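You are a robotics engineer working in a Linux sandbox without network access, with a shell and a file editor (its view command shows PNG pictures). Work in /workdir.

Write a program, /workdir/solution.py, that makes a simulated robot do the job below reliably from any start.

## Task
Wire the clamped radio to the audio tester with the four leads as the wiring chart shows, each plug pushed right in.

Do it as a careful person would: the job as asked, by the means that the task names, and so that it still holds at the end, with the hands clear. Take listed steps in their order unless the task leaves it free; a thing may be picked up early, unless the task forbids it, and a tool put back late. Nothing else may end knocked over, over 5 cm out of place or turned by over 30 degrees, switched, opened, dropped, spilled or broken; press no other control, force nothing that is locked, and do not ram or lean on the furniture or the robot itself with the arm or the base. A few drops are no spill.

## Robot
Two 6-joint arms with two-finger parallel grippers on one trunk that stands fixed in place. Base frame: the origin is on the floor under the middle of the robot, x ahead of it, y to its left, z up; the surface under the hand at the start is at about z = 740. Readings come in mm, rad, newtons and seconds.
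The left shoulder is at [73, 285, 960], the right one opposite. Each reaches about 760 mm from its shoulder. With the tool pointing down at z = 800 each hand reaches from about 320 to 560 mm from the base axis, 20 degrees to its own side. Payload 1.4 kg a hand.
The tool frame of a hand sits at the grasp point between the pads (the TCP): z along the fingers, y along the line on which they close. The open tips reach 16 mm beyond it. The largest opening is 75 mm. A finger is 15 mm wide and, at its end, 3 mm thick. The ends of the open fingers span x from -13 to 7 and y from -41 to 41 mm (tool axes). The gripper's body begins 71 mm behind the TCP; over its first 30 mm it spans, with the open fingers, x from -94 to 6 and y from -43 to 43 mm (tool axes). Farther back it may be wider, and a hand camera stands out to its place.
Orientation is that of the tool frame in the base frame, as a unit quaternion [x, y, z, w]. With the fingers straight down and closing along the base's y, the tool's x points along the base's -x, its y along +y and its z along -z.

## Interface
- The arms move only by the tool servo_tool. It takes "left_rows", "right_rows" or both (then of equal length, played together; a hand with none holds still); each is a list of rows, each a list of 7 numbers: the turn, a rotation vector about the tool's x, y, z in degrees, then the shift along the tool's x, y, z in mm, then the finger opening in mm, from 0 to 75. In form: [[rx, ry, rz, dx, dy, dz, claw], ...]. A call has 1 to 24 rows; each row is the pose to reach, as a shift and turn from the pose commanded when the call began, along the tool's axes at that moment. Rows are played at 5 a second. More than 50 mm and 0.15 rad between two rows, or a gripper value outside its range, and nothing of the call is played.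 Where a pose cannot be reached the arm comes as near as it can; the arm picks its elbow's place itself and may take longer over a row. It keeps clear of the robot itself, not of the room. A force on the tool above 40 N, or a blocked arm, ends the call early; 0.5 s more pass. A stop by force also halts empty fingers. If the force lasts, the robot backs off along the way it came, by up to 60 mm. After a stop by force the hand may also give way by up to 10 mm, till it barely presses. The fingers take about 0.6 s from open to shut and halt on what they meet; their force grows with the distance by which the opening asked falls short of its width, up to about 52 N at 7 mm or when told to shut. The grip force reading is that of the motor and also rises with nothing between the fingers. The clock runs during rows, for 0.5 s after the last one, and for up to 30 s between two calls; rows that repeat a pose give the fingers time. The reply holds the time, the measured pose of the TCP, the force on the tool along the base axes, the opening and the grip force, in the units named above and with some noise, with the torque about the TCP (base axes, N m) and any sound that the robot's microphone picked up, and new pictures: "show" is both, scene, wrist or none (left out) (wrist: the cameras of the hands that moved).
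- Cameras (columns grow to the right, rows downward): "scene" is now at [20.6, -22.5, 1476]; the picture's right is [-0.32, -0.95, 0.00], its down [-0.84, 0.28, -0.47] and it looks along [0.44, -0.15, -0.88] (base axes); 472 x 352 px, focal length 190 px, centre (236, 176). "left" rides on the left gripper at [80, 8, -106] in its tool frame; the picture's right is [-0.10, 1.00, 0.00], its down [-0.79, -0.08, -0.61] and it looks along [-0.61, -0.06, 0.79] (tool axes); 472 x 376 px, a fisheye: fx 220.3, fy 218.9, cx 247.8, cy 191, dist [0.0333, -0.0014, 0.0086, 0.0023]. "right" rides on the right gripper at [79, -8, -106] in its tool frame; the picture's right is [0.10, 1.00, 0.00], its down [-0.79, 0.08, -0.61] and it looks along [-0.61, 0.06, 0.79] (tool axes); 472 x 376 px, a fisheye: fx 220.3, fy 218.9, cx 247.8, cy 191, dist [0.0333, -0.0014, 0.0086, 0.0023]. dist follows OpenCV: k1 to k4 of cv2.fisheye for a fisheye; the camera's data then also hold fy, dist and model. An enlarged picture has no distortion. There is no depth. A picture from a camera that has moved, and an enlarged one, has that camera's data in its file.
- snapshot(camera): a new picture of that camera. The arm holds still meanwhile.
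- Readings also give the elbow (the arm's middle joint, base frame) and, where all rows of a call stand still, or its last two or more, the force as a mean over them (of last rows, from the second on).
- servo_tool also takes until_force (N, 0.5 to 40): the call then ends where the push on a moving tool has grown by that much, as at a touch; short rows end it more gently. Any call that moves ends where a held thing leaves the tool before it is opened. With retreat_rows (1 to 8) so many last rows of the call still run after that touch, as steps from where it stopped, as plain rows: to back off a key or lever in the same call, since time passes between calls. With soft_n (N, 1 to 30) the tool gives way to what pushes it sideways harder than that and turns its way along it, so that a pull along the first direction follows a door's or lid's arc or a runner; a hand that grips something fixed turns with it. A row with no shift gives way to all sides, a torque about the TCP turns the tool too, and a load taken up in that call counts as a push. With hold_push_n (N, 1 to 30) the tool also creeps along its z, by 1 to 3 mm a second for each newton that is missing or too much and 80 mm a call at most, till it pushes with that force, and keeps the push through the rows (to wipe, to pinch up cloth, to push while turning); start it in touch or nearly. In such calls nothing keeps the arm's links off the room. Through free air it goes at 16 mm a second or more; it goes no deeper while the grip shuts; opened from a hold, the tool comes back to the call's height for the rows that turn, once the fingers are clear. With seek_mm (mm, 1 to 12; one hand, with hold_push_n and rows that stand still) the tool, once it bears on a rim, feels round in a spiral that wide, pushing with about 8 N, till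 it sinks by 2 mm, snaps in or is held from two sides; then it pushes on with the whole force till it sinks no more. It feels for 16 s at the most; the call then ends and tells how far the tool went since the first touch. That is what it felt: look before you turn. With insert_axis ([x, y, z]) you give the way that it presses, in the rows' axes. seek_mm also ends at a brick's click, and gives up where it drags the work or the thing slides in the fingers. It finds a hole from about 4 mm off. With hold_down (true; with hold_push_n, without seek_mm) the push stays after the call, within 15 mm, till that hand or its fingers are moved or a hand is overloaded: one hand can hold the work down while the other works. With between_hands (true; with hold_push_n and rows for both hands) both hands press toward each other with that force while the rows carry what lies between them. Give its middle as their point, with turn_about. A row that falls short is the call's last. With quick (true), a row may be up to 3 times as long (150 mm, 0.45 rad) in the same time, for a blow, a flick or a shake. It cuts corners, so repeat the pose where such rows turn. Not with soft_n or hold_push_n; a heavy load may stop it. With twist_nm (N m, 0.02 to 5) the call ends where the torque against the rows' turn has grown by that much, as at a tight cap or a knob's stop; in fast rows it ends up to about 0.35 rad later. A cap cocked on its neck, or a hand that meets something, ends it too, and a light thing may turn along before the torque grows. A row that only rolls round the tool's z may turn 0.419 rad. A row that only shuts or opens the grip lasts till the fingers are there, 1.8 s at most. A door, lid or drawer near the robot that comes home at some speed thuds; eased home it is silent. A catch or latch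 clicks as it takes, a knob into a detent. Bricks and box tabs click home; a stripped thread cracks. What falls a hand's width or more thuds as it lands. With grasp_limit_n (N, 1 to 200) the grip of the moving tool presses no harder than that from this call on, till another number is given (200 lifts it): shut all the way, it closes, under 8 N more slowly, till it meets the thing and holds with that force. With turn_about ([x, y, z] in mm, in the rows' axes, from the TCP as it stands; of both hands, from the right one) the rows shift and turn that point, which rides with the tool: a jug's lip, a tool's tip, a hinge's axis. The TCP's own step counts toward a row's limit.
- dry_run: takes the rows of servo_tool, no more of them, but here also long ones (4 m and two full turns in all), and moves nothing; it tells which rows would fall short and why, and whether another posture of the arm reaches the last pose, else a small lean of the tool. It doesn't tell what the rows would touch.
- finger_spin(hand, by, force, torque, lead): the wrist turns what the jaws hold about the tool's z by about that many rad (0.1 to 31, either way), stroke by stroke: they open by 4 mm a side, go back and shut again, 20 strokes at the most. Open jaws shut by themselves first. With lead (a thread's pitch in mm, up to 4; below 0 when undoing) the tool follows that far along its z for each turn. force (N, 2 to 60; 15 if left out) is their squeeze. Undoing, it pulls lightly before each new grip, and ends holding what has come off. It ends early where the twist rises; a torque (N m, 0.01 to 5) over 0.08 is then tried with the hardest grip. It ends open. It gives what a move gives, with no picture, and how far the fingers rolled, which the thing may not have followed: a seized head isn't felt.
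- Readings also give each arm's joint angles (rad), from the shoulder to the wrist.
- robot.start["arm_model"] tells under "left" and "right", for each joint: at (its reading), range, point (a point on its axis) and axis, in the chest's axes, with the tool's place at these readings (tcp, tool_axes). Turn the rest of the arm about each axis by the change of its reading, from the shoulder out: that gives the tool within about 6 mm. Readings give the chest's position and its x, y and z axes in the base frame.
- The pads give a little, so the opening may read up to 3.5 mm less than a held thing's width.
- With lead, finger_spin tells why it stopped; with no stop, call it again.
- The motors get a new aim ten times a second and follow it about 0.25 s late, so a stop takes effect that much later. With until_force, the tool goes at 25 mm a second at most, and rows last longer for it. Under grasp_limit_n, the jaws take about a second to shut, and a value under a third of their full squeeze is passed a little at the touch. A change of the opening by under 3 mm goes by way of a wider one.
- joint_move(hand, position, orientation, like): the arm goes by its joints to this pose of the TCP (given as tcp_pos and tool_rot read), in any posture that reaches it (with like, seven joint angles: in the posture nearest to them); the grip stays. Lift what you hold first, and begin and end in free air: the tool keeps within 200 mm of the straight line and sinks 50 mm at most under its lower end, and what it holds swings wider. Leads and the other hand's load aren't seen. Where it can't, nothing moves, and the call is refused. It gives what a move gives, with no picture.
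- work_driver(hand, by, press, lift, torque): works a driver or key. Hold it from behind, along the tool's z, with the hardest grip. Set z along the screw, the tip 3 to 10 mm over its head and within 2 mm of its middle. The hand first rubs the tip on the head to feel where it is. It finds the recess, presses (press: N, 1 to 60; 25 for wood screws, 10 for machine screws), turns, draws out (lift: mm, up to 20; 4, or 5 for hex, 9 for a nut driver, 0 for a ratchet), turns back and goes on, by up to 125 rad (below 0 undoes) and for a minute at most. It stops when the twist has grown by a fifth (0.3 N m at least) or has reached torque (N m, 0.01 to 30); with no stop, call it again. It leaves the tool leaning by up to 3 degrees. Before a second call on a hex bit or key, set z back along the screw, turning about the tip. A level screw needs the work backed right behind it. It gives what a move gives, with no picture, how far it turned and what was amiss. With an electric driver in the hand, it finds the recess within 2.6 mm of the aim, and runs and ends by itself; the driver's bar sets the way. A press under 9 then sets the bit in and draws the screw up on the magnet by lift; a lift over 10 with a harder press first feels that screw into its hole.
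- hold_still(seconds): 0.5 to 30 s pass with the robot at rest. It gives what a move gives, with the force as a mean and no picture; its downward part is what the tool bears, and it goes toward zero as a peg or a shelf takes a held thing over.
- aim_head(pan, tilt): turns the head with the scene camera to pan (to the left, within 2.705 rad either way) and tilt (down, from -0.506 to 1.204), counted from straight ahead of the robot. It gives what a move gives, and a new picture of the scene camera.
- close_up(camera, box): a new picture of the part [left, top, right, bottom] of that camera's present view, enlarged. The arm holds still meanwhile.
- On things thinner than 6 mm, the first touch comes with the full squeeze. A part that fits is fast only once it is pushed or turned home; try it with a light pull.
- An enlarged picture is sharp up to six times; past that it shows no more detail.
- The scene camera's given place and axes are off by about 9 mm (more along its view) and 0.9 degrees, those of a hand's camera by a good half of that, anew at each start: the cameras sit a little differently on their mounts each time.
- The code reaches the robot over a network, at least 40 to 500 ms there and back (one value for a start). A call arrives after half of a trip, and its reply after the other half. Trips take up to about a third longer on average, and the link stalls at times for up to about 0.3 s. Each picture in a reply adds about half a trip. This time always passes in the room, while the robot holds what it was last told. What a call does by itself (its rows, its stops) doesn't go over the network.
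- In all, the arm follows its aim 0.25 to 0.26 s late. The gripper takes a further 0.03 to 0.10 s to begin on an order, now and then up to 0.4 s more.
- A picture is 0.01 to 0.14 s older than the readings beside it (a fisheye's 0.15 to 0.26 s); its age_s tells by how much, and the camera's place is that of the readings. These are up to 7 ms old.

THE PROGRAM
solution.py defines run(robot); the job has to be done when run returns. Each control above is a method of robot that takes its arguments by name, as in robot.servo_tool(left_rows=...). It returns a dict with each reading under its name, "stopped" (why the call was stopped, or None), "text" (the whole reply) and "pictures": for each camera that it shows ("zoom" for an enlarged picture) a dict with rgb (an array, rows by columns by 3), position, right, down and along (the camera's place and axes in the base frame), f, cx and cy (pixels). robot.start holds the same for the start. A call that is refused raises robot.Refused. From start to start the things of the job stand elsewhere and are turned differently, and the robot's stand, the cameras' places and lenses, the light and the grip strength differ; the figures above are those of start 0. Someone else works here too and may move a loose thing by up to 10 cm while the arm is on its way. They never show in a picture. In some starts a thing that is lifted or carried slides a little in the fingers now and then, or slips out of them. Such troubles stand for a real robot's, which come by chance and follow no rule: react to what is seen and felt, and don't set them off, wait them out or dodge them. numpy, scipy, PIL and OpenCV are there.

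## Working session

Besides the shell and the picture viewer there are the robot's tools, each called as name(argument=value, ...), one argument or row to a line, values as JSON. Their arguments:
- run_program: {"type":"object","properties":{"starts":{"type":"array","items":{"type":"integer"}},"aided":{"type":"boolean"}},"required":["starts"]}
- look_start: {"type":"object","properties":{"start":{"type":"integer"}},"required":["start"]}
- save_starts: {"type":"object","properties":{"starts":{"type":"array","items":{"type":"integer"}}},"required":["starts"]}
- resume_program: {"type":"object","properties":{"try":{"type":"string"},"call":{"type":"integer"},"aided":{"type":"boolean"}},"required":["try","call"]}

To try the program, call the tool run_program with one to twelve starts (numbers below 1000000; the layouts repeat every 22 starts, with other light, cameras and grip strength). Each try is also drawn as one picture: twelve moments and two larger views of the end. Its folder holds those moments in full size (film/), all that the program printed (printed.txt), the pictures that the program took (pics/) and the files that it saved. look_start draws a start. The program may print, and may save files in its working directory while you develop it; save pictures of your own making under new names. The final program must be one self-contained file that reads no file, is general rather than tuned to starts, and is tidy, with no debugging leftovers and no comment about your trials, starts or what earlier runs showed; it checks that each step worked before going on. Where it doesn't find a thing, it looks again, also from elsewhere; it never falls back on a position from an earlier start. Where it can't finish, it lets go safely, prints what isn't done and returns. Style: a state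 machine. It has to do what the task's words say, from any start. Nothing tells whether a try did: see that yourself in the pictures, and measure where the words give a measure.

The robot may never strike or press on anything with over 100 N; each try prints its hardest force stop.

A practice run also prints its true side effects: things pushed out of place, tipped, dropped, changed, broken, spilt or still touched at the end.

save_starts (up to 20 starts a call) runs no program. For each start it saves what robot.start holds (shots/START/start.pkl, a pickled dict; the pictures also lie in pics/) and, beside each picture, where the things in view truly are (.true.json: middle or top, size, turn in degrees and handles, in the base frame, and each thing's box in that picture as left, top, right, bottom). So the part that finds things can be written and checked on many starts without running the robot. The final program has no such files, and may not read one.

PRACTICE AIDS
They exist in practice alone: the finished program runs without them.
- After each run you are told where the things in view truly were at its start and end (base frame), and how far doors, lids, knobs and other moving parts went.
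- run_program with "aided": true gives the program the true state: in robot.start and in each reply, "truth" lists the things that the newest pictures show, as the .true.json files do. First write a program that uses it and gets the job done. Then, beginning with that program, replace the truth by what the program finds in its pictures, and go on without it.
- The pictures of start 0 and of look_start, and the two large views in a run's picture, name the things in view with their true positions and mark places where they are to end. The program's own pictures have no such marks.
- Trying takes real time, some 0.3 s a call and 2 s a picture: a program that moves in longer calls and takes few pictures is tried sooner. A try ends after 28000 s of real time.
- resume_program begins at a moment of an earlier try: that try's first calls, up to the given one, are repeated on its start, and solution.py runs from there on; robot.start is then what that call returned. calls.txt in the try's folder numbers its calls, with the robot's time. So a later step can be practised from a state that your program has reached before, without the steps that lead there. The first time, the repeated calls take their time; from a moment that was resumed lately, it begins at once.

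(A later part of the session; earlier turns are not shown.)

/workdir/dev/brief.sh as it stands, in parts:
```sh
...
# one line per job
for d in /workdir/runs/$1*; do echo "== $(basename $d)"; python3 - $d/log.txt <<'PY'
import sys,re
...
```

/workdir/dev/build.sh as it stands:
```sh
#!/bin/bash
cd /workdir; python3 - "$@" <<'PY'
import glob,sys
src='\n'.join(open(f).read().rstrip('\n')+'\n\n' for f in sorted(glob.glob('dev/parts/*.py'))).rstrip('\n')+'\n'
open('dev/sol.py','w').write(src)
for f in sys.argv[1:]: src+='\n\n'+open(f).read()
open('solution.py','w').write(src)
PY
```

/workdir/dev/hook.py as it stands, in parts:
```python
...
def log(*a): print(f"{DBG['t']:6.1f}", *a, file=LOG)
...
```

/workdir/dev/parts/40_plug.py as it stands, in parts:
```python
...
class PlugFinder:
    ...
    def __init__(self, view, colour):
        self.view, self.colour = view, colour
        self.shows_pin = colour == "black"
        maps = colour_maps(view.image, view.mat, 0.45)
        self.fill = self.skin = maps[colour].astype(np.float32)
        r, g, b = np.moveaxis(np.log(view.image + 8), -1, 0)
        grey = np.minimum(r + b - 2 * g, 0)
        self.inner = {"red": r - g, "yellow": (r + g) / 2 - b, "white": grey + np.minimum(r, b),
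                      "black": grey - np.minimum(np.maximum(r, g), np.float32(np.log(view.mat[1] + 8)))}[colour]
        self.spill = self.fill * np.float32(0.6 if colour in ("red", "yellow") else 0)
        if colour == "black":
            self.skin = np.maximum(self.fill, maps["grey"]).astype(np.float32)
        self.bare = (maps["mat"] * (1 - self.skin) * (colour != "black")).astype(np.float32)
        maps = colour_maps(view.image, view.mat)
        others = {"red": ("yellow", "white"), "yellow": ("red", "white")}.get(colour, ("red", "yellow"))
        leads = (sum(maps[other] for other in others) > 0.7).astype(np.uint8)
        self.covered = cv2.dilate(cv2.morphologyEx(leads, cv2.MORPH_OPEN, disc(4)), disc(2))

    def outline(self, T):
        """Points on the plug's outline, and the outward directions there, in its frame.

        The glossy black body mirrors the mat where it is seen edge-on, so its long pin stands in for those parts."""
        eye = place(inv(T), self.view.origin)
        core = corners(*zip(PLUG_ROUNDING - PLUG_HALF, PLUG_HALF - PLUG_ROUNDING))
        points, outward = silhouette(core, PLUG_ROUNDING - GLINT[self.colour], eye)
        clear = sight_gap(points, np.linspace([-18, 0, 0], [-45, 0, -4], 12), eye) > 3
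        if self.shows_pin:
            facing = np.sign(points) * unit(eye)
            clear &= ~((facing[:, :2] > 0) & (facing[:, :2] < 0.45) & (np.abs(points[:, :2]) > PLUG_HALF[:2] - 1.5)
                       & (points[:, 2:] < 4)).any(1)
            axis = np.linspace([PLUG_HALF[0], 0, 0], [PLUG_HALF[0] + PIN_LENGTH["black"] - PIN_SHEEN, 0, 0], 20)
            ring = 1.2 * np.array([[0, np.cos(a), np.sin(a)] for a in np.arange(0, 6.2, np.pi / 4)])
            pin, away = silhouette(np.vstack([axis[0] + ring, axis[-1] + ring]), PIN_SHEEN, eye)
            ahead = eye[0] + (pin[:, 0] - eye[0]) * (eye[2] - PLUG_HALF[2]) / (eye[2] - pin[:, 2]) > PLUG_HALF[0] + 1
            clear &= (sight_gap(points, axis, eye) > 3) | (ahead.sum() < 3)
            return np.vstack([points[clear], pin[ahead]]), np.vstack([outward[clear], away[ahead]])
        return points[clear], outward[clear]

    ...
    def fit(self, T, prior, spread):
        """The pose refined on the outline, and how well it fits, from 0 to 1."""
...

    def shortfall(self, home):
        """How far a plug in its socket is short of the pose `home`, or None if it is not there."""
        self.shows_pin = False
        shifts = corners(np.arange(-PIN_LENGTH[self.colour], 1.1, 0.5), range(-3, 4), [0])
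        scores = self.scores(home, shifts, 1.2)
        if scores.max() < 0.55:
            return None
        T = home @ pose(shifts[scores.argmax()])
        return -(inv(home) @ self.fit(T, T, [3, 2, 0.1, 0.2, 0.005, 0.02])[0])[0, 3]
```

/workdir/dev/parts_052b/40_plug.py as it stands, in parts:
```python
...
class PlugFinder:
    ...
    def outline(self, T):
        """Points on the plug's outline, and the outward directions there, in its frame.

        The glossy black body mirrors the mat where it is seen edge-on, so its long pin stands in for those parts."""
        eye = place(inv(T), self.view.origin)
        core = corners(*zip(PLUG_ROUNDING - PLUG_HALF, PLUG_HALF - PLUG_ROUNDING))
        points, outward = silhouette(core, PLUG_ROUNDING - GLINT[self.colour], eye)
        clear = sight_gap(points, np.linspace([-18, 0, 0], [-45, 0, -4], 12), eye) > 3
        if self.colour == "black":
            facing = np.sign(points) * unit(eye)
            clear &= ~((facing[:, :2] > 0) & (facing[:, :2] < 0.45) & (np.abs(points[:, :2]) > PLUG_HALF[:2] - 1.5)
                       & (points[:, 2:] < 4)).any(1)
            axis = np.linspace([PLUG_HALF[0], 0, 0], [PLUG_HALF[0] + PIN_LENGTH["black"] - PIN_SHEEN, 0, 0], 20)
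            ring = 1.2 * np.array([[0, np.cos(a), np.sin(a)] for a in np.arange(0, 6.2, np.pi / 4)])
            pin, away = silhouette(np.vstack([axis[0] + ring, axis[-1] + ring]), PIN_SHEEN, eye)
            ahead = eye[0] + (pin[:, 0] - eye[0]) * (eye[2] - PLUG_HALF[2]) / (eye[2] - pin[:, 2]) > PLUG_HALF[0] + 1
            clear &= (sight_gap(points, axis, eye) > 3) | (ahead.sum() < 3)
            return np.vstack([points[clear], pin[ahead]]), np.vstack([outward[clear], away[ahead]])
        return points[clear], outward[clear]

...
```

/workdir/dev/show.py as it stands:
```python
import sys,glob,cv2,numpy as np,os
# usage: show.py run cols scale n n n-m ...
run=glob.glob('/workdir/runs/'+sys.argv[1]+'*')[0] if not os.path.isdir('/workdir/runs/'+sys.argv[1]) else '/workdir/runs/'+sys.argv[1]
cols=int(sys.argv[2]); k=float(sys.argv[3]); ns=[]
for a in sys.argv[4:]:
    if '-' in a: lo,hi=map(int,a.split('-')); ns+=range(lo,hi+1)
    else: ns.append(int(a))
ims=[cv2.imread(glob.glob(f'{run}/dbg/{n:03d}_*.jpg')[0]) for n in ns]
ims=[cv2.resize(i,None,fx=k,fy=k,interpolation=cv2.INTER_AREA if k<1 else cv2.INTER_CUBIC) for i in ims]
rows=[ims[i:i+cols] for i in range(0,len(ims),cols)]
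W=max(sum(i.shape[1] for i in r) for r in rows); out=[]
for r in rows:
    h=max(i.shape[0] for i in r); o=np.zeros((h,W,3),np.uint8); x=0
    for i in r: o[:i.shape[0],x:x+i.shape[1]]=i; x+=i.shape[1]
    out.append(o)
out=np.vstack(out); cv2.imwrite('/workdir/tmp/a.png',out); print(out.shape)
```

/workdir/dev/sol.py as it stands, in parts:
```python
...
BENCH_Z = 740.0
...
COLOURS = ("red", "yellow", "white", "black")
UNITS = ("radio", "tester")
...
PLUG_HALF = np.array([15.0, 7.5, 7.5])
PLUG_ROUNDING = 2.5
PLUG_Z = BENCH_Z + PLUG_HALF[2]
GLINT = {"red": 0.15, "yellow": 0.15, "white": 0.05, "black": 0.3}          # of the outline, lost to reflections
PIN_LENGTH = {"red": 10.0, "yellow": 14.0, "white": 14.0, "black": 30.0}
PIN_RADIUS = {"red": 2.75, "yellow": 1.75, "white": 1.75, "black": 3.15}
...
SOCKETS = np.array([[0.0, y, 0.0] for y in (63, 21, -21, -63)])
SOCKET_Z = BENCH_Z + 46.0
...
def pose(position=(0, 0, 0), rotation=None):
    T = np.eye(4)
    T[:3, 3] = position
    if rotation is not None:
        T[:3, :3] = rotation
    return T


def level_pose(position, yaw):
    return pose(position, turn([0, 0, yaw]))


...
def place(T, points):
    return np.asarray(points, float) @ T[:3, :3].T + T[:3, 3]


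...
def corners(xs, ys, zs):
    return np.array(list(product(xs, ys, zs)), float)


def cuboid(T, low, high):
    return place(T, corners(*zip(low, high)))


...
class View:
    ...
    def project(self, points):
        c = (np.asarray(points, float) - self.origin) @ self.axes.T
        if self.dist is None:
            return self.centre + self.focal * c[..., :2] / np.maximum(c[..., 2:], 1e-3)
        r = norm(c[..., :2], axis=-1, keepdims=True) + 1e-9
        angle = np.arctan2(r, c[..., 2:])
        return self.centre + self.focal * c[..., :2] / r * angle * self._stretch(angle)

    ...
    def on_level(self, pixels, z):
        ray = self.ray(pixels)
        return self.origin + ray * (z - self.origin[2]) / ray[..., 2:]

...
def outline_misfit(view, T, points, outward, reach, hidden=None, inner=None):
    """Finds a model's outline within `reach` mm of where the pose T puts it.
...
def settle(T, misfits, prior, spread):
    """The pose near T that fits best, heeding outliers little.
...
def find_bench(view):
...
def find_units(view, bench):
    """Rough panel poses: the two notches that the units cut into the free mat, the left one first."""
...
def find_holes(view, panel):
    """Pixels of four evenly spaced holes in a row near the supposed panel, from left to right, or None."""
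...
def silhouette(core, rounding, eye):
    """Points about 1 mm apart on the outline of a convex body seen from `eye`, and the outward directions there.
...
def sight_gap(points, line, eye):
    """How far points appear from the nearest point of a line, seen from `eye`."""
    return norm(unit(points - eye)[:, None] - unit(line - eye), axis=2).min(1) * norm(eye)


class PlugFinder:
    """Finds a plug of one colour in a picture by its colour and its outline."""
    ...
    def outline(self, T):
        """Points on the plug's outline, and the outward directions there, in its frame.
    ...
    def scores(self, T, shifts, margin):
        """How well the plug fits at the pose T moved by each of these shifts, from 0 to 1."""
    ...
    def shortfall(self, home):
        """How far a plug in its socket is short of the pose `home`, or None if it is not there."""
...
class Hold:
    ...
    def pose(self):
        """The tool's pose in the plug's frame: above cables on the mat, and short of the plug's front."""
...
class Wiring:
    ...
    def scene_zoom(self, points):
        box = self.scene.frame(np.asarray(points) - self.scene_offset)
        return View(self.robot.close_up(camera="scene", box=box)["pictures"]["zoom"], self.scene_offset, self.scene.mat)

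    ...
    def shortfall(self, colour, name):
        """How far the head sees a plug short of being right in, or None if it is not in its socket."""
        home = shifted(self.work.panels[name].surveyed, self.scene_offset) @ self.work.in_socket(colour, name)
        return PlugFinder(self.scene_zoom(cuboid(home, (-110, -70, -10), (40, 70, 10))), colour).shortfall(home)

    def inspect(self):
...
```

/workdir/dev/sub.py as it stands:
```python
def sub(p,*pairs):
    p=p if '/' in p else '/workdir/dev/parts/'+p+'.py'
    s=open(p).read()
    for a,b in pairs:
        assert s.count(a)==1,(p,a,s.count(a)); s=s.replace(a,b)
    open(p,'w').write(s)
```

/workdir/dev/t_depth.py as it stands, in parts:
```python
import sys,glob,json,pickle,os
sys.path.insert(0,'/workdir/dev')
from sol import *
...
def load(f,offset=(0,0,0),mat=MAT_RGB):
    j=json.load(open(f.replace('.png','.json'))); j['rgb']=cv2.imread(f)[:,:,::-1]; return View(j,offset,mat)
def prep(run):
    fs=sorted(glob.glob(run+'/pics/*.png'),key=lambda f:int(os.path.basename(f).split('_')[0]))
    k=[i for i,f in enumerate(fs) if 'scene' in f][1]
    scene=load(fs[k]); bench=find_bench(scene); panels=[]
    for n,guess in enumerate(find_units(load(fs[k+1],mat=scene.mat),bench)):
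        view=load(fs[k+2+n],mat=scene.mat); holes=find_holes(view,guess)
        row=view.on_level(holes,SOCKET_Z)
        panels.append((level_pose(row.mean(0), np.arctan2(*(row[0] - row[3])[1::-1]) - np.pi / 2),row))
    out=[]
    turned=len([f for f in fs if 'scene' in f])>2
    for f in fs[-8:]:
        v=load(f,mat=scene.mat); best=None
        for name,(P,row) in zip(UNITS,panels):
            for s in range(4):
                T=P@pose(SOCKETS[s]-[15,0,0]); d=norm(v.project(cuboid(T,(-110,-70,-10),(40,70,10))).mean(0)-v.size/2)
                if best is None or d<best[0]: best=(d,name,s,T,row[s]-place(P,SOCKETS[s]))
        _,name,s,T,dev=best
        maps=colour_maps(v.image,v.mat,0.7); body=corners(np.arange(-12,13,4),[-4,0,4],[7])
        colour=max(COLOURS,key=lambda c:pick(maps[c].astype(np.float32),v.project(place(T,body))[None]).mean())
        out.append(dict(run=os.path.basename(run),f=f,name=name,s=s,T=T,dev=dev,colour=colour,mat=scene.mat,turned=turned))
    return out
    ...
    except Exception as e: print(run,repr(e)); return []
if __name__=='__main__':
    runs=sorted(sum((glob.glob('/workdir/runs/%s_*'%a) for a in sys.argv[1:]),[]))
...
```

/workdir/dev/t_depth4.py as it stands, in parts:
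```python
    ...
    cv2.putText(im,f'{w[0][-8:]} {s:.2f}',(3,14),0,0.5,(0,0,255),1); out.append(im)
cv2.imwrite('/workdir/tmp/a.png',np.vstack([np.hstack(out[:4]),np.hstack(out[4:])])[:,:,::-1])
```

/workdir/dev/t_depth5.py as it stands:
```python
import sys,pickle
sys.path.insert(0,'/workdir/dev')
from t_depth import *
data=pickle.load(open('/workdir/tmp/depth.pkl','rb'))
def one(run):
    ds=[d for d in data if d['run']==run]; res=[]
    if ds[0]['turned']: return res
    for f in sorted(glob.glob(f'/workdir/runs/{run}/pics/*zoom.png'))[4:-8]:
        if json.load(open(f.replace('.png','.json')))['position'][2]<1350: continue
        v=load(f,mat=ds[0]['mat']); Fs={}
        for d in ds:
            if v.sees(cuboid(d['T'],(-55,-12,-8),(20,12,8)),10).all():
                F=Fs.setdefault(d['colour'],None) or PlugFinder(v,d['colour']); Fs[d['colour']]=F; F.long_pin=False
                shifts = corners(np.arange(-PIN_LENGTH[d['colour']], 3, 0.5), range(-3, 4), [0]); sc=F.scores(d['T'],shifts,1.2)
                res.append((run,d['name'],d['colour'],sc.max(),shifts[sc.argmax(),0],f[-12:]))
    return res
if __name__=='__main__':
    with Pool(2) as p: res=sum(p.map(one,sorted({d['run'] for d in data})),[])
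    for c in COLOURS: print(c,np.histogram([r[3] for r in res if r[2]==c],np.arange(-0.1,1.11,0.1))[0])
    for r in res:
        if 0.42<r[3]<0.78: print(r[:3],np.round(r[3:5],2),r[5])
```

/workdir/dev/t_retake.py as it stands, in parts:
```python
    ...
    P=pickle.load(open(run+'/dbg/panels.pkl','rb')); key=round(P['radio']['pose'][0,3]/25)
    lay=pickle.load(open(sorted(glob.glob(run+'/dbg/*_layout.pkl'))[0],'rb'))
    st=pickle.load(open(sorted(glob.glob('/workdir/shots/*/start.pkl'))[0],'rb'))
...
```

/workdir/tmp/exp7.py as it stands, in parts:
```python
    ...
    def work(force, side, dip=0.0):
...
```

```bash
cd /workdir; cat > dev/t_depth8.py <<'E'
import sys,pickle,re
sys.path.insert(0,'/workdir/dev')
from t_depth import *
HOME={'white':439,'yellow':439,'red':437,'black':447}
def prep2(run):
    fs=sorted(glob.glob(run+'/pics/*.png'),key=lambda f:int(os.path.basename(f).split('_')[0]))
    sc=[i for i,f in enumerate(fs) if 'scene' in f]; k=sc[1]
    scene=load(fs[k]); bench=find_bench(scene); panels={}
    for n,guess in enumerate(find_units(load(fs[k+1],mat=scene.mat),bench)):
        view=load(fs[k+2+n],mat=scene.mat); row=view.on_level(find_holes(view,guess),SOCKET_Z)
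        panels[UNITS[n]]=level_pose(row.mean(0), np.arctan2(*(row[0] - row[3])[1::-1]) - np.pi / 2)
    sockets=pickle.load(open(sorted(glob.glob(run+'/dbg/*_layout.pkl'))[0],'rb'))['sockets']
    blocks=open(run+'/log.txt').read().split('INSPECT\n')[1:]; out=[]
    if len(blocks)!=len(sc)-2: print(run,'head turned'); return out
    for b,k in zip(blocks,sc[2:]):
        for n,m in enumerate(re.findall(r'shortfall (\w+) (\w+) (\S+) (?:true (\d+) (-?\d+) (\d+))?',b)):
            c,name,r,x,y,z=m
            true=((HOME[c]+(50 if int(x)>465 else 0))-int(x)) if x else np.nan
            out.append(dict(run=os.path.basename(run),f=fs[k+1+n],name=name,T=panels[name]@pose(SOCKETS[sockets[name][c]]-[15,0,0]),colour=c,mat=scene.mat,turned=False,true=true,was=float(r) if r!='None' else None))
    return out
if __name__=='__main__':
    data=sum((prep2(r) for a in sys.argv[1:] for r in sorted(glob.glob(f'/workdir/runs/{a}_*'))),[])
    pickle.dump(data,open('/workdir/tmp/depth2.pkl','wb'))
    sel=[d for d in data if d['was'] is not None and (d['was']>0.9 or d['was']<-1 or 1<d['true']<20)]
    out=[]
    for d in sel:
        print(d['run'],d['colour'],d['name'],d['was'],d['true'],d['f'][-12:])
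        v=load(d['f'],mat=d['mat']); F=PlugFinder(v,d['colour']); s=F.shortfall(d['T'])
        c=v.project(d['T'][:3,3]); k=3
        M=np.array([[k,0,90-k*c[0]],[0,k,140-k*c[1]]]); im=cv2.warpAffine(v.rgb,M,(180,320),flags=cv2.INTER_CUBIC)
        for u in v.project(place(d['T']@pose([-s,0,0]),F.outline(d['T'])[0][::3])): cv2.circle(im,tuple(int(x) for x in np.round(M@np.r_[u,1])),1,(0,255,255),-1)
        cv2.putText(im,f'{s:.2f} true {d["true"]}',(3,14),0,0.5,(0,0,255),1); out.append(im)
    while len(out)%7: out.append(0*out[0])
    cv2.imwrite('/workdir/tmp/a.png',np.vstack([np.hstack(out[i:i+7]) for i in range(0,len(out),7)])[:,:,::-1])
E
python3 dev/t_depth8.py 053
```

```text
053_start374 white radio 8.52 8 435_zoom.png
053_start374 yellow radio 2.06 2 531_zoom.png
053_start374 red tester 2.69 3 642_zoom.png
053_start374 yellow radio -1.57 0 667_zoom.png
053_start374 yellow radio -1.44 0 694_zoom.png
053_start374 black radio 0.97 3 758_zoom.png
053_start374 black radio 1.11 3 787_zoom.png
053_start376 white radio 2.0 3 539_zoom.png
053_start376 white tester 2.12 3 575_zoom.png
053_start376 white radio 1.91 3 576_zoom.png
053_start376 white radio 2.04 3 605_zoom.png
053_start376 yellow tester 4.55 5 672_zoom.png
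053_start376 black radio 2.72 4 902_zoom.png
053_start380 white tester 3.54 4 445_zoom.png
053_start380 yellow tester 7.02 7 534_zoom.png
053_start380 black radio 1.44 2 742_zoom.png
053_start385 yellow radio 3.06 3 464_zoom.png
053_start385 white radio 2.77 3 564_zoom.png
053_start385 red tester 2.61 2 661_zoom.png
053_start385 black radio 1.73 2 762_zoom.png
```

View /workdir/tmp/a.png

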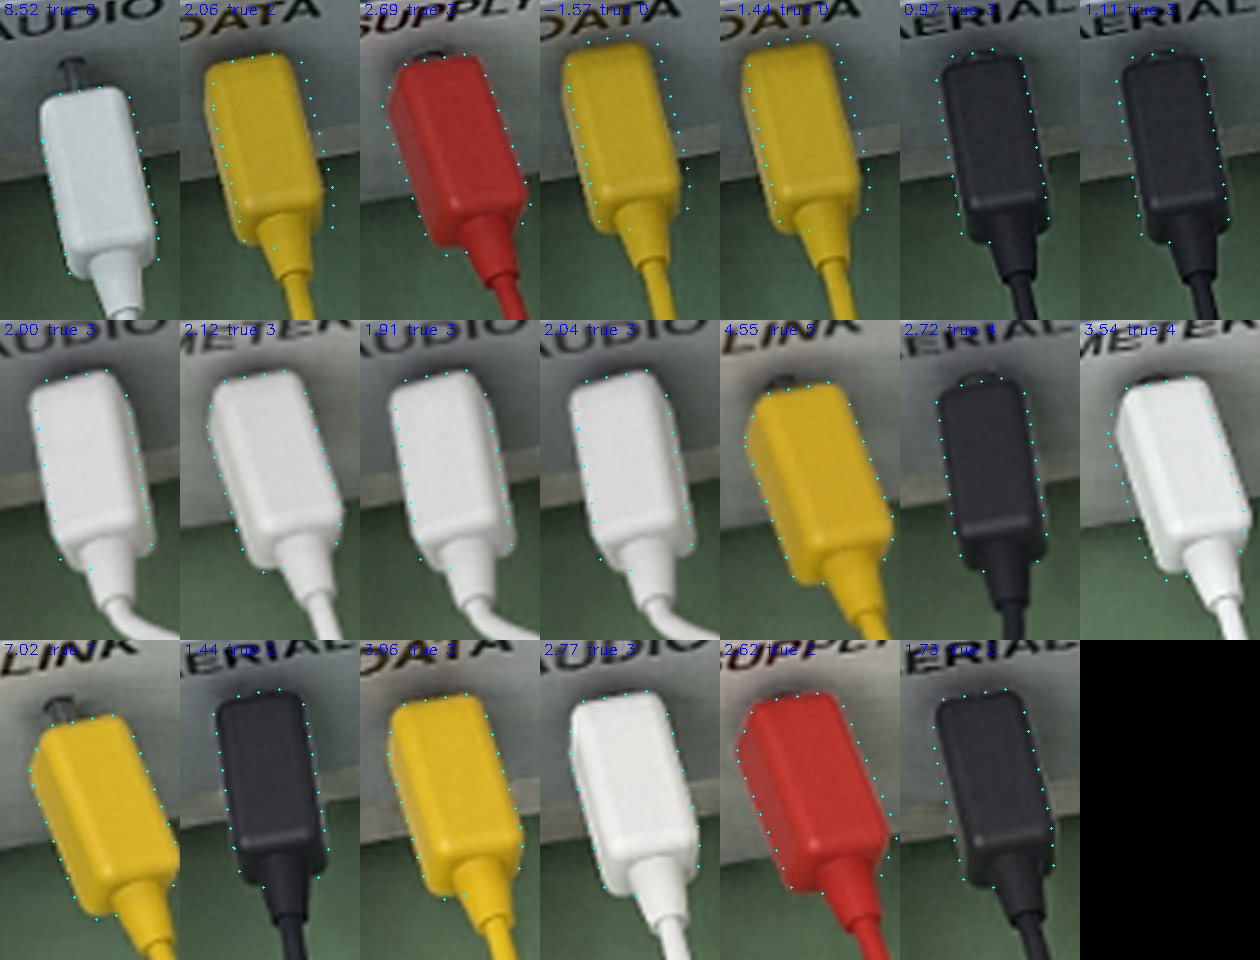

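```bash
cd /workdir; cat > dev/t_depth9.py <<'E'
import sys,pickle
sys.path.insert(0,'/workdir/dev')
from t_depth import *
D1=[d for d in pickle.load(open('/workdir/tmp/depth.pkl','rb')) if not d['turned']]
for d in D1: d['true']=2 if d['run'].endswith('1001') and (d['colour'],d['name'])==('yellow','tester') else 0
D2=[d for d in pickle.load(open('/workdir/tmp/depth2.pkl','rb')) if d['was'] is not None]
D2=[d for i,d in enumerate(D2) if d['true']>1 or d['was']<-1 or i%3==0]
for d in D2:
    if not d['true']>1: d['true']=0
data=D1+D2
core = corners(*zip(PLUG_ROUNDING - PLUG_HALF, PLUG_HALF - PLUG_ROUNDING))
def meas(F,home,T,front,inner,reaches,spread,glint):
    prior=T
    for reach in reaches:
        eye=place(inv(T),F.view.origin)
        points,outward=silhouette(core,PLUG_ROUNDING-glint,eye)
        clear=sight_gap(points,np.linspace([-18,0,0],[-45,0,-4],12),eye)>3
        clear&=(points[:,0]<13)|(sight_gap(points,np.linspace([15,0,0],[25,0,0],12),eye)>front)
        misfit,_=outline_misfit(F.view,T,points[clear],outward[clear],reach,F.covered,F.inner if inner else None)
        T=settle(T,[(misfit,0.2+0.25*reach)],prior,spread)
    return -(inv(home)@T)[0,3]
S=np.array([3,2,0.1,0.2,0.005,0.02]); R=(2.5,1.8,1.2,0.8)
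V=[(0,1,R,S,0),(0,0,R,S,0),(3.5,0,R,S,0),(4.5,0,R,S,0),(20,0,R,S,0),(4.5,1,R,S,0)]
def one(d):
    F=PlugFinder(load(d['f'],mat=d['mat']),d['colour']); home=d['T']; F.shows_pin=False
    shifts=corners(np.arange(-PIN_LENGTH[F.colour],1.1,0.5),range(-3,4),[0])
    T=home@pose(shifts[F.scores(home,shifts,1.2).argmax()])
    return [meas(F,home,T,*v) for v in V]
if __name__=='__main__':
    with Pool(2) as p: res=np.array(p.map(one,data))
    true=np.array([d['true'] for d in data])
    for i,v in enumerate(V):
        print(v[:2])
        for c in COLOURS:
            m=np.array([d['colour']==c for d in data]); a=res[m&(true==0),i]
            print('  ',c,'%.2f sd %.2f [%.2f %.2f]'%(np.median(a),a.std(),a.min(),a.max()),' '.join(f'{t:.0f}:{x:.1f}' for t,x in zip(true[m&(true>0)],res[m&(true>0),i])))
E
time python3 dev/t_depth9.py
```

```text
(0, 1)
   red 0.44 sd 0.39 [-0.38 1.47] 3:2.8 2:2.7
   yellow 0.31 sd 0.39 [-1.16 1.00] 2:2.3 2:2.2 5:4.7 7:7.3 3:3.3
   white 0.36 sd 0.24 [-0.06 0.90] 8:8.6 3:2.0 3:2.2 3:2.0 3:2.1 4:3.6 3:2.9
   black -0.00 sd 0.26 [-1.67 0.44] 3:0.8 3:0.9 4:1.2 2:2.0 2:2.2
(0, 0)
   red 0.44 sd 0.45 [-1.82 1.50] 3:2.8 2:2.7
   yellow 0.31 sd 0.42 [-1.48 1.00] 2:2.3 2:2.2 5:4.7 7:7.3 3:3.3
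   white 0.36 sd 0.24 [-0.19 0.90] 8:8.6 3:2.0 3:2.2 3:2.0 3:2.0 4:3.6 3:2.9
   black 0.00 sd 0.27 [-1.72 0.47] 3:0.8 3:0.9 4:1.4 2:1.8 2:2.2
(3.5, 0)
   red 0.11 sd 0.85 [-1.96 1.49] 3:1.2 2:3.1
   yellow -0.38 sd 0.79 [-1.83 1.07] 2:1.5 2:0.5 5:4.5 7:6.4 3:3.3
   white 0.01 sd 0.63 [-1.62 0.89] 8:7.2 3:1.9 3:2.2 3:1.8 3:2.0 4:3.7 3:2.8
   black -0.91 sd 0.70 [-2.26 0.49] 3:0.8 3:0.9 4:2.2 2:0.5 2:1.8
(4.5, 0)
   red -0.39 sd 0.79 [-1.91 1.43] 3:0.9 2:2.2
   yellow -0.61 sd 0.70 [-1.83 0.84] 2:1.3 2:0.7 5:4.6 7:7.3 3:3.4
   white -0.38 sd 0.65 [-1.91 0.85] 8:7.3 3:1.9 3:2.0 3:2.1 3:2.0 4:2.7 3:2.7
   black -1.17 sd 0.61 [-2.64 0.38] 3:0.9 3:0.9 4:2.2 2:0.5 2:1.5
(20, 0)
   red -0.60 sd 0.79 [-2.05 1.07] 3:0.9 2:1.9
   yellow -0.66 sd 0.64 [-1.87 0.96] 2:1.4 2:0.6 5:4.2 7:6.3 3:2.6
   white -0.56 sd 0.67 [-2.01 0.90] 8:7.3 3:2.1 3:1.7 3:2.2 3:2.1 4:2.4 3:2.1
   black -1.22 sd 0.58 [-2.55 0.34] 3:0.8 3:0.9 4:2.2 2:0.6 2:1.1
(4.5, 1)
   red -0.35 sd 0.79 [-1.97 1.43] 3:0.9 2:2.2
   yellow -0.61 sd 0.68 [-1.83 0.84] 2:1.3 2:0.7 5:4.6 7:7.3 3:3.4
   white -0.35 sd 0.66 [-1.91 0.85] 8:7.2 3:1.9 3:2.0 3:2.1 3:2.0 4:2.7 3:2.7
   black -1.10 sd 0.60 [-2.34 0.33] 3:0.9 3:0.9 4:2.2 2:0.5 2:1.0
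real	0m41.109s
user	1m14.115s
sys	0m3.921s
```

```bash
cd /workdir; python3 - <<'E'
s=open('dev/t_depth9.py').read()
s=s.replace("clear=sight_gap(points,np.linspace([-18,0,0],[-45,0,-4],12),eye)>3\n","clear=points[:,0]>-12 if rear==0 else sight_gap(points,np.linspace([-18,0,0],[-45,0,-4],12),eye)>rear\n")
s=s.replace("def meas(F,home,T,front,inner,","def meas(F,home,T,rear,front,inner,")
s=s.replace("V=[(0,1,R,S,0),(0,0,R,S,0),(3.5,0,R,S,0),(4.5,0,R,S,0),(20,0,R,S,0),(4.5,1,R,S,0)]","V=[(0,0,1,R,S,0),(0,0,0,R,S,0),(0,2.5,0,R,S,0),(0,3.5,0,R,S,0),(5.5,0,0,R,S,0),(5.5,3.5,0,R,S,0)]")
s=s.replace("print(v[:2])","print(v[:3])")
open('dev/t_depth9.py','w').write(s)
E
python3 dev/t_depth9.py
```

```text
(0, 0, 1)
   red 0.47 sd 0.39 [-0.36 1.54] 3:2.9 2:2.8
   yellow 0.49 sd 0.25 [-0.02 1.11] 2:2.5 2:2.3 5:4.8 7:7.3 3:3.3
   white 0.40 sd 0.22 [-0.01 0.92] 8:8.6 3:1.9 3:2.2 3:2.0 3:1.9 4:3.6 3:2.9
   black 0.05 sd 0.19 [-0.32 0.56] 3:2.7 3:2.7 4:1.2 2:2.0 2:2.2
(0, 0, 0)
   red 0.47 sd 0.39 [-0.36 1.54] 3:2.9 2:2.8
   yellow 0.49 sd 0.25 [-0.02 1.11] 2:2.5 2:2.3 5:4.8 7:7.3 3:3.3
   white 0.40 sd 0.22 [-0.01 0.92] 8:8.6 3:1.9 3:2.2 3:2.0 3:1.9 4:3.6 3:2.9
   black 0.05 sd 0.19 [-0.32 0.56] 3:2.7 3:2.6 4:1.2 2:2.1 2:2.2
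(0, 2.5, 0)
   red 0.54 sd 0.40 [-0.23 1.56] 3:2.9 2:2.9
   yellow 0.54 sd 0.26 [0.09 1.19] 2:2.6 2:2.4 5:4.9 7:7.5 3:3.4
   white 0.47 sd 0.24 [-0.07 1.08] 8:8.7 3:1.8 3:2.3 3:1.8 3:1.8 4:3.7 3:3.0
   black 0.19 sd 0.22 [-0.24 0.76] 3:2.7 3:2.7 4:3.8 2:2.2 2:2.3
(0, 3.5, 0)
   red 0.57 sd 0.40 [-0.17 1.55] 3:2.0 2:3.0
   yellow 0.55 sd 0.26 [0.06 1.18] 2:2.6 2:2.4 5:4.9 7:7.5 3:3.4
   white 0.50 sd 0.25 [-0.15 1.11] 8:8.7 3:1.8 3:2.3 3:1.8 3:1.8 4:3.8 3:3.0
   black 0.26 sd 0.24 [-0.21 0.87] 3:2.7 3:2.8 4:3.3 2:2.3 2:2.4
(5.5, 0, 0)
   red 0.44 sd 0.39 [-0.32 1.52] 3:2.9 2:2.8
   yellow 0.47 sd 0.25 [-0.04 0.99] 2:2.4 2:2.2 5:4.7 7:7.2 3:3.3
   white 0.38 sd 0.23 [-0.04 0.88] 8:8.6 3:2.0 3:2.2 3:2.0 3:2.0 4:3.6 3:2.9
   black 0.03 sd 0.20 [-0.41 0.45] 3:2.6 3:2.7 4:0.9 2:2.0 2:2.2
(5.5, 3.5, 0)
   red 0.52 sd 0.44 [-0.56 1.62] 3:1.4 2:3.0
   yellow 0.26 sd 0.69 [-1.86 1.09] 2:2.1 2:2.3 5:4.5 7:7.3 3:3.4
   white 0.42 sd 0.34 [-1.55 1.06] 8:8.7 3:1.9 3:2.2 3:1.9 3:1.9 4:3.7 3:2.9
   black 0.16 sd 0.48 [-2.03 0.79] 3:2.6 3:2.8 4:3.4 2:2.2 2:2.3
```

```bash
cd /workdir; python3 - <<'E'
import sys; sys.path.insert(0,'dev')
from sub import sub
s=open('dev/parts/40_plug.py').read()
i=s.index('    def shortfall(self, home):')
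s=s[:i].rstrip('\n')+'''


class SeatedPlugFinder(PlugFinder):
    """Finds a plug in its socket, seen from the head."""

    def outline(self, T):
        """The sides and the front edge, but for its middle, where the hole shows above a plug that is drawn out."""
        eye = place(inv(T), self.view.origin)
        points, outward = silhouette(PLUG_CORE, PLUG_ROUNDING, eye)
        clear = (points[:, 0] > -12) & (sight_gap(points, np.linspace([15, 0, 0], [25, 0, 0], 12), eye) > 2.5)
        return points[clear], outward[clear]

    def shortfall(self, home):
        """How far the plug is short of the pose `home`, or None if it is not there."""
        shifts = corners(np.arange(-PIN_LENGTH[self.colour], 1.1, 0.5), range(-3, 4), [0])
        scores = self.scores(home, shifts, 1.2)
        if scores.max() < 0.55:
            return None
        T = home @ pose(shifts[scores.argmax()])
        return -(inv(home) @ self.fit(T, T, [3, 2, 0.1, 0.2, 0.005, 0.02])[0])[0, 3]
'''
open('dev/parts/40_plug.py','w').write(s)
sub('40_plug',
('''        self.shows_pin = colour == "black"
''',''),
('if self.shows_pin:','if self.colour == "black":'),
('''        core = corners(*zip(PLUG_ROUNDING - PLUG_HALF, PLUG_HALF - PLUG_ROUNDING))
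        points, outward = silhouette(core,''','''        points, outward = silhouette(PLUG_CORE,'''))
sub('00_head',('''PLUG_Z = BENCH_Z''','''PLUG_CORE = (PLUG_HALF - PLUG_ROUNDING) * list(product((-1, 1), repeat=3))
PLUG_Z = BENCH_Z'''))
sub('70_machine',('''        return PlugFinder(self.scene_zoom(cuboid(home, (-110, -70, -10), (40, 70, 10))), colour).shortfall(home)
''','''        return SeatedPlugFinder(self.scene_zoom(cuboid(home, (-110, -70, -10), (40, 70, 10))), colour).shortfall(home)
'''))
E
bash dev/build.sh; cat > dev/t_depth10.py <<'E'
from t_depth9 import *
def one(d):
    F=SeatedPlugFinder(load(d['f'],mat=d['mat']),d['colour']); out=[]
    for o in (0,2.2,6.7):
        o=o if d['true']==0 else 0
        home=d['T']@pose([o,0,0]); s=F.shortfall(home); shifts=corners(np.arange(-PIN_LENGTH[F.colour],1.1,0.5),range(-3,4),[0])
        out.append((99 if s is None else s-o,F.scores(home,shifts,1.2).max()))
    return out
if __name__=='__main__':
    with Pool(2) as p: res=np.array(p.map(one,data))
    true=np.array([d['true'] for d in data])
    for i in range(3):
        for c in COLOURS:
            m=np.array([d['colour']==c for d in data]); a=res[m&(true==0),i,0]
            print('  ',c,'%.2f sd %.2f [%.2f %.2f] score %.2f'%(np.median(a),a.std(),a.min(),a.max(),res[m,i,1].min()),' '.join(f'{t:.0f}:{x:.1f}' for t,x in zip(true[m&(true>0)],res[m&(true>0),i,0])))
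E
cd dev; python3 t_depth10.py; sed -i 's/or PlugFinder(v/or SeatedPlugFinder(v/; s/if 0.42<r\[3\]<0.78/if 0.45<r[3]<0.65/' t_depth5.py; python3 t_depth5.py | head -24
```

```text
   red 0.54 sd 0.40 [-0.23 1.56] score 0.86 3:3.1 2:2.9
   yellow 0.52 sd 0.31 [-1.03 1.19] score 0.87 2:2.6 2:2.4 5:4.9 7:7.5 3:3.3
   white 0.48 sd 0.24 [-0.06 1.03] score 0.96 8:8.7 3:1.8 3:2.3 3:1.8 3:1.8 4:3.7 3:3.0
   black 0.19 sd 0.23 [-0.27 0.76] score 0.86 3:2.6 3:2.6 4:1.4 2:2.2 2:2.5
   red 0.54 sd 0.40 [-0.27 1.56] score 0.86 3:3.1 2:2.9
   yellow 0.54 sd 0.32 [0.03 2.29] score 0.87 2:2.6 2:2.4 5:4.9 7:7.5 3:3.3
   white 0.47 sd 0.24 [-0.06 1.08] score 0.96 8:8.7 3:1.8 3:2.3 3:1.8 3:1.8 4:3.7 3:3.0
   black 0.19 sd 0.22 [-0.24 0.77] score 0.87 3:2.6 3:2.6 4:1.4 2:2.2 2:2.5
   red 0.54 sd 0.40 [-0.27 1.56] score 0.86 3:3.1 2:2.9
   yellow 0.54 sd 0.32 [0.03 2.29] score 0.87 2:2.6 2:2.4 5:4.9 7:7.5 3:3.3
   white 0.47 sd 0.24 [-0.06 1.08] score 0.96 8:8.7 3:1.8 3:2.3 3:1.8 3:1.8 4:3.7 3:3.0
   black 0.19 sd 0.22 [-0.24 0.77] score 0.87 3:2.6 3:2.6 4:1.4 2:2.2 2:2.5
red [335  33  22  17 150   0   0   0   9 126 422   0]
yellow [229  18   9   9 101   0   0   7 160 381 191   0]
white [  0  47  83 114  31   0   0   0   0   0 836  14]
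black [  0 367 578  20   3   0   0   0   0   3 147   8]
```

```bash
cd /workdir; python3 - <<'E'
import sys; sys.path.insert(0,'dev')
from sub import sub
sub('40_plug',
('''        clear = (points[:, 0] > -12) & (sight_gap(points, np.linspace([15, 0, 0], [25, 0, 0], 12), eye) > 2.5)
''','''        beside = sight_gap(points, np.linspace([15, 0, 0], [25, 0, 0], 12), eye) > PIN_RADIUS[self.colour] + 0.3
        clear = beside & (points[:, 0] > -12)
'''))
E
bash dev/build.sh; cat >> dev/t_depth10.py <<'E'
    for k in np.nonzero(np.ptp(res[:,:,0],axis=1)>0.6)[0]: print(data[k]['run'],data[k]['colour'],data[k]['f'][-12:],res[k,:,0].round(1))
E
cd dev; python3 t_depth10.py
```

```text
   red 0.58 sd 0.41 [-0.26 1.62] score 0.87 3:3.3 2:2.9
   yellow 0.49 sd 0.31 [-1.03 1.19] score 0.86 2:2.6 2:2.3 5:4.9 7:7.4 3:3.3
   white 0.46 sd 0.23 [-0.03 1.08] score 0.96 8:8.7 3:1.8 3:2.3 3:1.8 3:1.8 4:3.7 3:3.0
   black 0.27 sd 0.26 [-0.19 1.19] score 0.85 3:2.8 3:2.8 4:3.5 2:2.3 2:2.4
   red 0.55 sd 0.40 [-0.27 1.60] score 0.87 3:3.3 2:2.9
   yellow 0.51 sd 0.27 [-0.00 1.19] score 0.86 2:2.6 2:2.3 5:4.9 7:7.4 3:3.3
   white 0.45 sd 0.23 [-0.04 1.08] score 0.96 8:8.7 3:1.8 3:2.3 3:1.8 3:1.8 4:3.7 3:3.0
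   black 0.23 sd 0.24 [-0.21 0.94] score 0.86 3:2.8 3:2.8 4:3.5 2:2.3 2:2.4
   red 0.55 sd 0.40 [-0.27 1.60] score 0.87 3:3.3 2:2.9
   yellow 0.51 sd 0.27 [-0.00 1.19] score 0.86 2:2.6 2:2.3 5:4.9 7:7.4 3:3.3
   white 0.45 sd 0.23 [-0.04 1.08] score 0.96 8:8.7 3:1.8 3:2.3 3:1.8 3:1.8 4:3.7 3:3.0
   black 0.23 sd 0.24 [-0.21 0.94] score 0.86 3:2.8 3:2.8 4:3.5 2:2.3 2:2.4
052_start1000 black 406_zoom.png [1.2 0.1 0. ]
052_start1005 yellow 433_zoom.png [-1.   0.7  0.7]
```

```bash
cd /workdir; python3 - <<'E'
import sys; sys.path.insert(0,'dev')
from sub import sub
sub('70_machine',('found[end] > 1.4 + 0.3 * work.retakes[end]','found[end] > 1.3 + 0.4 * work.retakes[end]'))
E
bash dev/build.sh; bash dev/brief.sh 053_start376 | grep "^[0-9.]* \[" | cut -c1-220;  grep -n -B14 -A4 "passed its limit" runs/053_start376/log.txt | cut -c1-170 | head -40
```

```text
19.3 [5] white right -> tester lean 25 roll 0 at [ 357.1 -369.8] -102 |b~~bb h...E.P*.S. OK
80.4 [16] white right -> radio lean 40 roll -21 at [418.6   9.7] 42 |bbb h...E.P*.S. OK
136.3 [27] yellow right -> tester lean 25 roll 0 at [ 411.1 -440.3] -84 |bbb h....E.P*.S. OK
191.0 [39] yellow right -> radio RELAY lean 10 roll -7 spot [ 357.1 -355.3] 0 at [334.6  -2.3] 132 |b~bb~~b laid
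239.6 [44] yellow right -> radio lean 30 roll 0 at [ 361.6 -348.8] -24 |bbb h....E.P.*.S. OK
296.9 [57] red right -> tester lean 30 roll 0 at [ 298.6 -437.3] -84 |b~~~bb h....E.P*.S. OK
358.9 [69] red right -> radio lean 35 roll 0 at [262.6  74.2] 84 |b~bb h...E.P*.S. OK
415.6 [80] black left -> radio lean 20 roll 21 at [526.6 228.7] -24 |bb~bb shut 17.4 10.5 h !!carry the plug sits too far back in the fingers
462.2 [87] black left -> radio lean 35 roll 0 at [502.6 173.2] -24 |~bbbb h.....E~.P*~~~.S~. OK
534.5 [101] tug black left [296.8  18.9] by [55.  95.3] | shut 3.4 1.5
569.4 [103] tug black right [329.5   8.5] by [-35.  -60.6] | shut 2.6 0.1 !!tug no cable is between the fingers
599.1 [105] tug black left [328.7   5.9] by [-12.2 -68.9] | shut 3.4 1.6
630.5 [107] tug black right [318.5 -59.7] by [-19.1 108.3] | shut 3.4 3.7
662.6 [109] black right -> tester lean 30 roll 0 at [388.6 -24.8] -12 |b~b~b [stop] !!carry stopped in row 11 (right hand): the force on the 
704.8 [113] black right -> tester lean 25 roll 0 at [ 375.1 -122.3] -48 |bBB h....E.< h...E.P. [stop]. [stop].G.....P.*.S [stop]. [stop].. OK
1070.1 [198] red right -> tester lean 45 roll -7 at [ 403.6 -236.3] 24 |bbb h...E.P*.S. OK
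198- 621.0   shut 3.4 1.6
199- 630.5 [107] JOB tug black right [318.5 -59.7] by [-19.1 108.3]
200- 630.5 TUG
201- 646.2   [108] cable [ 0.5  2.6  0.   0.   0.  -0. ]
202- 649.6   stopped in row 8 (right hand): the force on the tool changed by as much as 
203- 652.3   shut 3.4 3.7
204- 662.6 [109] JOB black right -> tester cost 55.8 lean 30 roll 0 at [388.6 -24.8] -12 true 399 -28 748 yaw 10 tilt 90
205- 676.4   [110] bench  q 0.81 0.75 at [390.8 -22.6 746.7] -9 rel [ -1.4   0.5 -66.5  -1.   -3.2   2.8]  true 399 -28 748 yaw 10 tilt 90
206- 680.0   sway
207- 680.0   [111] bench  q 0.85 0.76 at [388.7 -20.7 748.4] -9 rel [ -3.1   1.4 -17.9  -1.   -1.1   0.2]  true 399 -28 748 yaw 11 tilt 90
208- 683.7   sway
209- 683.7   [112] bench  q 0.83 0.77 at [389.7 -19.7 748.4] -10 rel [ 1.8  0.3  1.9 -1.7 -2.2 -0.5]  true 399 -28 748 yaw 6 tilt 90
210- 686.0   shut 14.8 11.3
211- 688.9   gap 14.3
212: 692.5   stopped in row 11 (right hand): the force on the tool passed its limit at 4
213: 692.5 !! carry Interrupted stopped in row 11 (right hand): the force on the tool passed its limit at 48 N (the readings are from after the stop); the commanded pose 
214- 692.5 RECOVER
215- 697.8   stopped in row 8 (right hand): the force on the tool changed by as much as 
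216- 704.8 [113] JOB black right -> tester cost 56.5 lean 25 roll 0 at [ 375.1 -122.3] -48 true 383 -131 750 yaw -50 tilt 79
217- 718.4   [114] bench  q 0.58 0.68 at [ 377.8 -125.5  745. ] -43 rel [  2.7  -3.9 -67.9  -2.1   0.2   4.6]  true 383 -131 750 yaw -50 tilt 79
```

```bash
cd /workdir; python3 dev/show.py 053_start376 2 0.8 100 101 109 112 113 114
```

```text
(1134, 856, 3)
```

View /workdir/tmp/a.png

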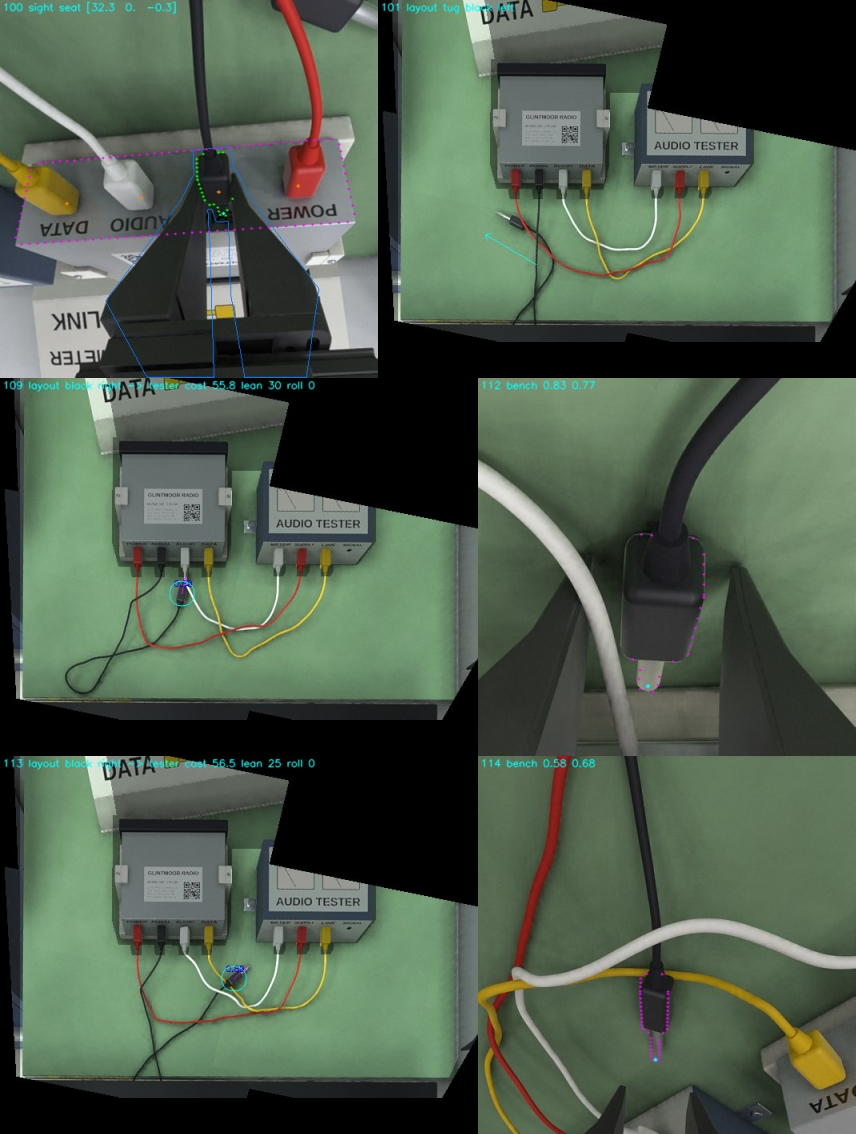

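```bash
cd /workdir; bash dev/build.sh; diff <(cat dev/parts_052/*.py) <(cat dev/parts/*.py) | grep -v "^<" | cut -c1-140; awk 'length>120' solution.py | wc -l; wc -l solution.py; cmp solution.py dev/sol.py && md5sum solution.py
```

```text
26a27
> PLUG_CORE = (PLUG_HALF - PLUG_ROUNDING) * list(product((-1, 1), repeat=3))
647,648c648
---
>         points, outward = silhouette(PLUG_CORE, PLUG_ROUNDING - GLINT[self.colour], eye)
732a733,753
> 
> 
> class SeatedPlugFinder(PlugFinder):
>     """Finds a plug in its socket, seen from the head."""
> 
>     def outline(self, T):
>         """The sides and the front edge, but for its middle, where the hole shows above a plug that is drawn out."""
>         eye = place(inv(T), self.view.origin)
>         points, outward = silhouette(PLUG_CORE, PLUG_ROUNDING, eye)
>         beside = sight_gap(points, np.linspace([15, 0, 0], [25, 0, 0], 12), eye) > PIN_RADIUS[self.colour] + 0.3
>         clear = beside & (points[:, 0] > -12)
>         return points[clear], outward[clear]
> 
>     def shortfall(self, home):
>         """How far the plug is short of the pose `home`, or None if it is not there."""
>         shifts = corners(np.arange(-PIN_LENGTH[self.colour], 1.1, 0.5), range(-3, 4), [0])
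>         scores = self.scores(home, shifts, 1.2)
>         if scores.max() < 0.55:
>             return None
>         T = home @ pose(shifts[scores.argmax()])
>         return -(inv(home) @ self.fit(T, T, [3, 2, 0.1, 0.2, 0.005, 0.02])[0])[0, 3]
742a764
>         self.surveyed = T                   # the pose as the head saw it
1127,1128c1149,1152
---
>         self.seated = {}                    # by end, a pair of colour and unit: the job that put it into its socket
>         self.shortfalls = {}                # by end: how far it is from being right in
>         self.retakes = Counter()            # returns to a seated plug, by end
>         self.failures = Counter()           # by end
1432a1457
>     RETAKE = auto()
1470a1496
>         self.survey_gaze = 0                        # how the head was turned for the survey
1486,1488c1512,1513
---
>     def turn_head(self, gaze):
>         pan, tilt = self.HEAD_POSES[gaze % len(self.HEAD_POSES)]
1585a1611,1640
>     def find_panel(self, short):
>         """Brings the hand so far short of home, above the cables that cross there, and sights the panel."""
>         arm, before = self.job.arm, self.work.socket(*self.end, short) @ inv(self.grip)
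>         for offset in ((0, 0, 36), (0, 0, 50), (0, 0, 16), (0, 25, 30), (0, -25, 30)):
>             arm.go(arm.within_reach(shifted(before, offset)))
>             if self.sight(44):
>                 return
>         raise Interrupted("the panel is not recognised")
> 
>     @property
>     def socket_hold(self):
>         """The hold for a plug in its socket, with the hand leaning as far from the panel as the arm allows."""
>         holds, plug = [Hold(0.8), Hold(0.7), self.job.hold.upright], self.work.socket(*self.end, 10)
>         return next((hold for hold in holds if self.job.arm.reaches(plug @ hold.pose)), holds[-1])
> 
>     def grip_in_socket(self, depth):
>         """Brings the open fingers round a plug that is this deep in its socket, and shuts them."""
>         arm, length = self.job.arm, PIN_LENGTH[self.job.colour]
>         self.grip, target = inv(self.socket_hold.pose), np.array([min(depth, length) - 3, 0, -1])
>         for _ in range(5):
>             arm.go(arm.leading(self.tool_at(target[0], target[1:])), stride=5)
>             if (self.sight() or self.sight(24)) and (np.abs(self.miss - target) < 2.5).all():
>                 break
>         self.shut_on(self.seen @ self.work.in_socket(*self.end, length - depth))
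>         arm.grip(0, grasp_limit_n=200)
>         if not arm.holding:
>             raise Interrupted("the plug is not found again in its socket")
>         self.sight()
>         self.regripped = True
> 
1594c1649,1650
---
>         self.survey_gaze = self.blanks
>         self.turn_head(self.survey_gaze)
1703c1759
---
>         self.turn_head(self.blanks)
1706,1713c1762,1765
---
>     def shortfall(self, colour, name):
>         """How far the head sees a plug short of being right in, or None if it is not in its socket."""
>         home = shifted(self.work.panels[name].surveyed, self.scene_offset) @ self.work.in_socket(colour, name)
>         return SeatedPlugFinder(self.scene_zoom(cuboid(home, (-110, -70, -10), (40, 70, 10))), colour).shortfall(home)
1716c1768,1769
---
>         """At the end, and when a plug was heard coming out: looks whether each plug is still right in its socket."""
>         work = self.work
1719,1720c1772,1794
---
>         self.turn_head(self.survey_gaze)
>         found = {end: self.shortfall(*end) for end in work.seated}
>         work.seated = {end: job for end, job in work.seated.items() if found[end] is not None}
>         work.shortfalls = {end: found[end] for end in work.seated if found[end] > 1.3 + 0.4 * work.retakes[end]}
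>         self.end = next((end for end in work.shortfalls if work.retakes[end] < 3), None)
>         if self.end is not None:
>             return State.RETAKE
>         return State.FINISH if len(work.seated) == len(ENDS) else State.CHOOSE
> 
>     def retake(self):
>         """Grips a plug that is not right in where it sits, to press it home; harder after the first time."""
>         self.job, self.miss = self.work.seated[self.end], None
>         arm, depth = self.job.arm, PIN_LENGTH[self.job.colour] - self.work.shortfalls[self.end]
>         self.effort = 28 if self.work.retakes[self.end] else 25, 0.02
>         self.work.retakes[self.end] += 1
>         self.grip, self.seen = inv(self.socket_hold.pose), self.work.panels[self.job.unit].pose
>         self.arrive(arm, arm.within_reach(shifted(self.work.socket(*self.end, 34) @ inv(self.grip), [0, 0, 45])), OPEN)
>         self.find_panel(34)
>         arm.go(self.tool_at(depth - 8, (0, 24)), stride=10)
>         if not self.sight() and not self.sight(24):
>             raise Interrupted("the panel was lost from view")
>         self.grip_in_socket(depth)
>         return State.SEAT
1820,1821c1894
---
>         """Brings the plug before its socket and finds both."""
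1823,1829c1896,1898
---
>         self.work.fumbles[self.end], self.snaps, self.regripped = 0, self.job.arm.heard["snap"], False
>         self.find_panel(PIN_LENGTH[self.job.colour] + 32)
>         return State.LINE_UP
1875c1944
---
>                 self.work.seated[self.end] = self.job
1886,1887c1955,1956
---
>         """Lets the plug settle in its socket and grips it anew."""
>         arm = self.job.arm
1890,1902c1959
---
>         self.grip_in_socket(self.miss[0])
1930c1987
---
>                 self.work.seated.pop(self.end, None)
1974a2032,2033
>             elif (colour, name) in self.work.shortfalls:
>                 print(f"Not done: the {colour} plug is not right in at the {name}.")
0
2059 solution.py
f43742fcc776ab1868d6bb07834ae70f  solution.py
```

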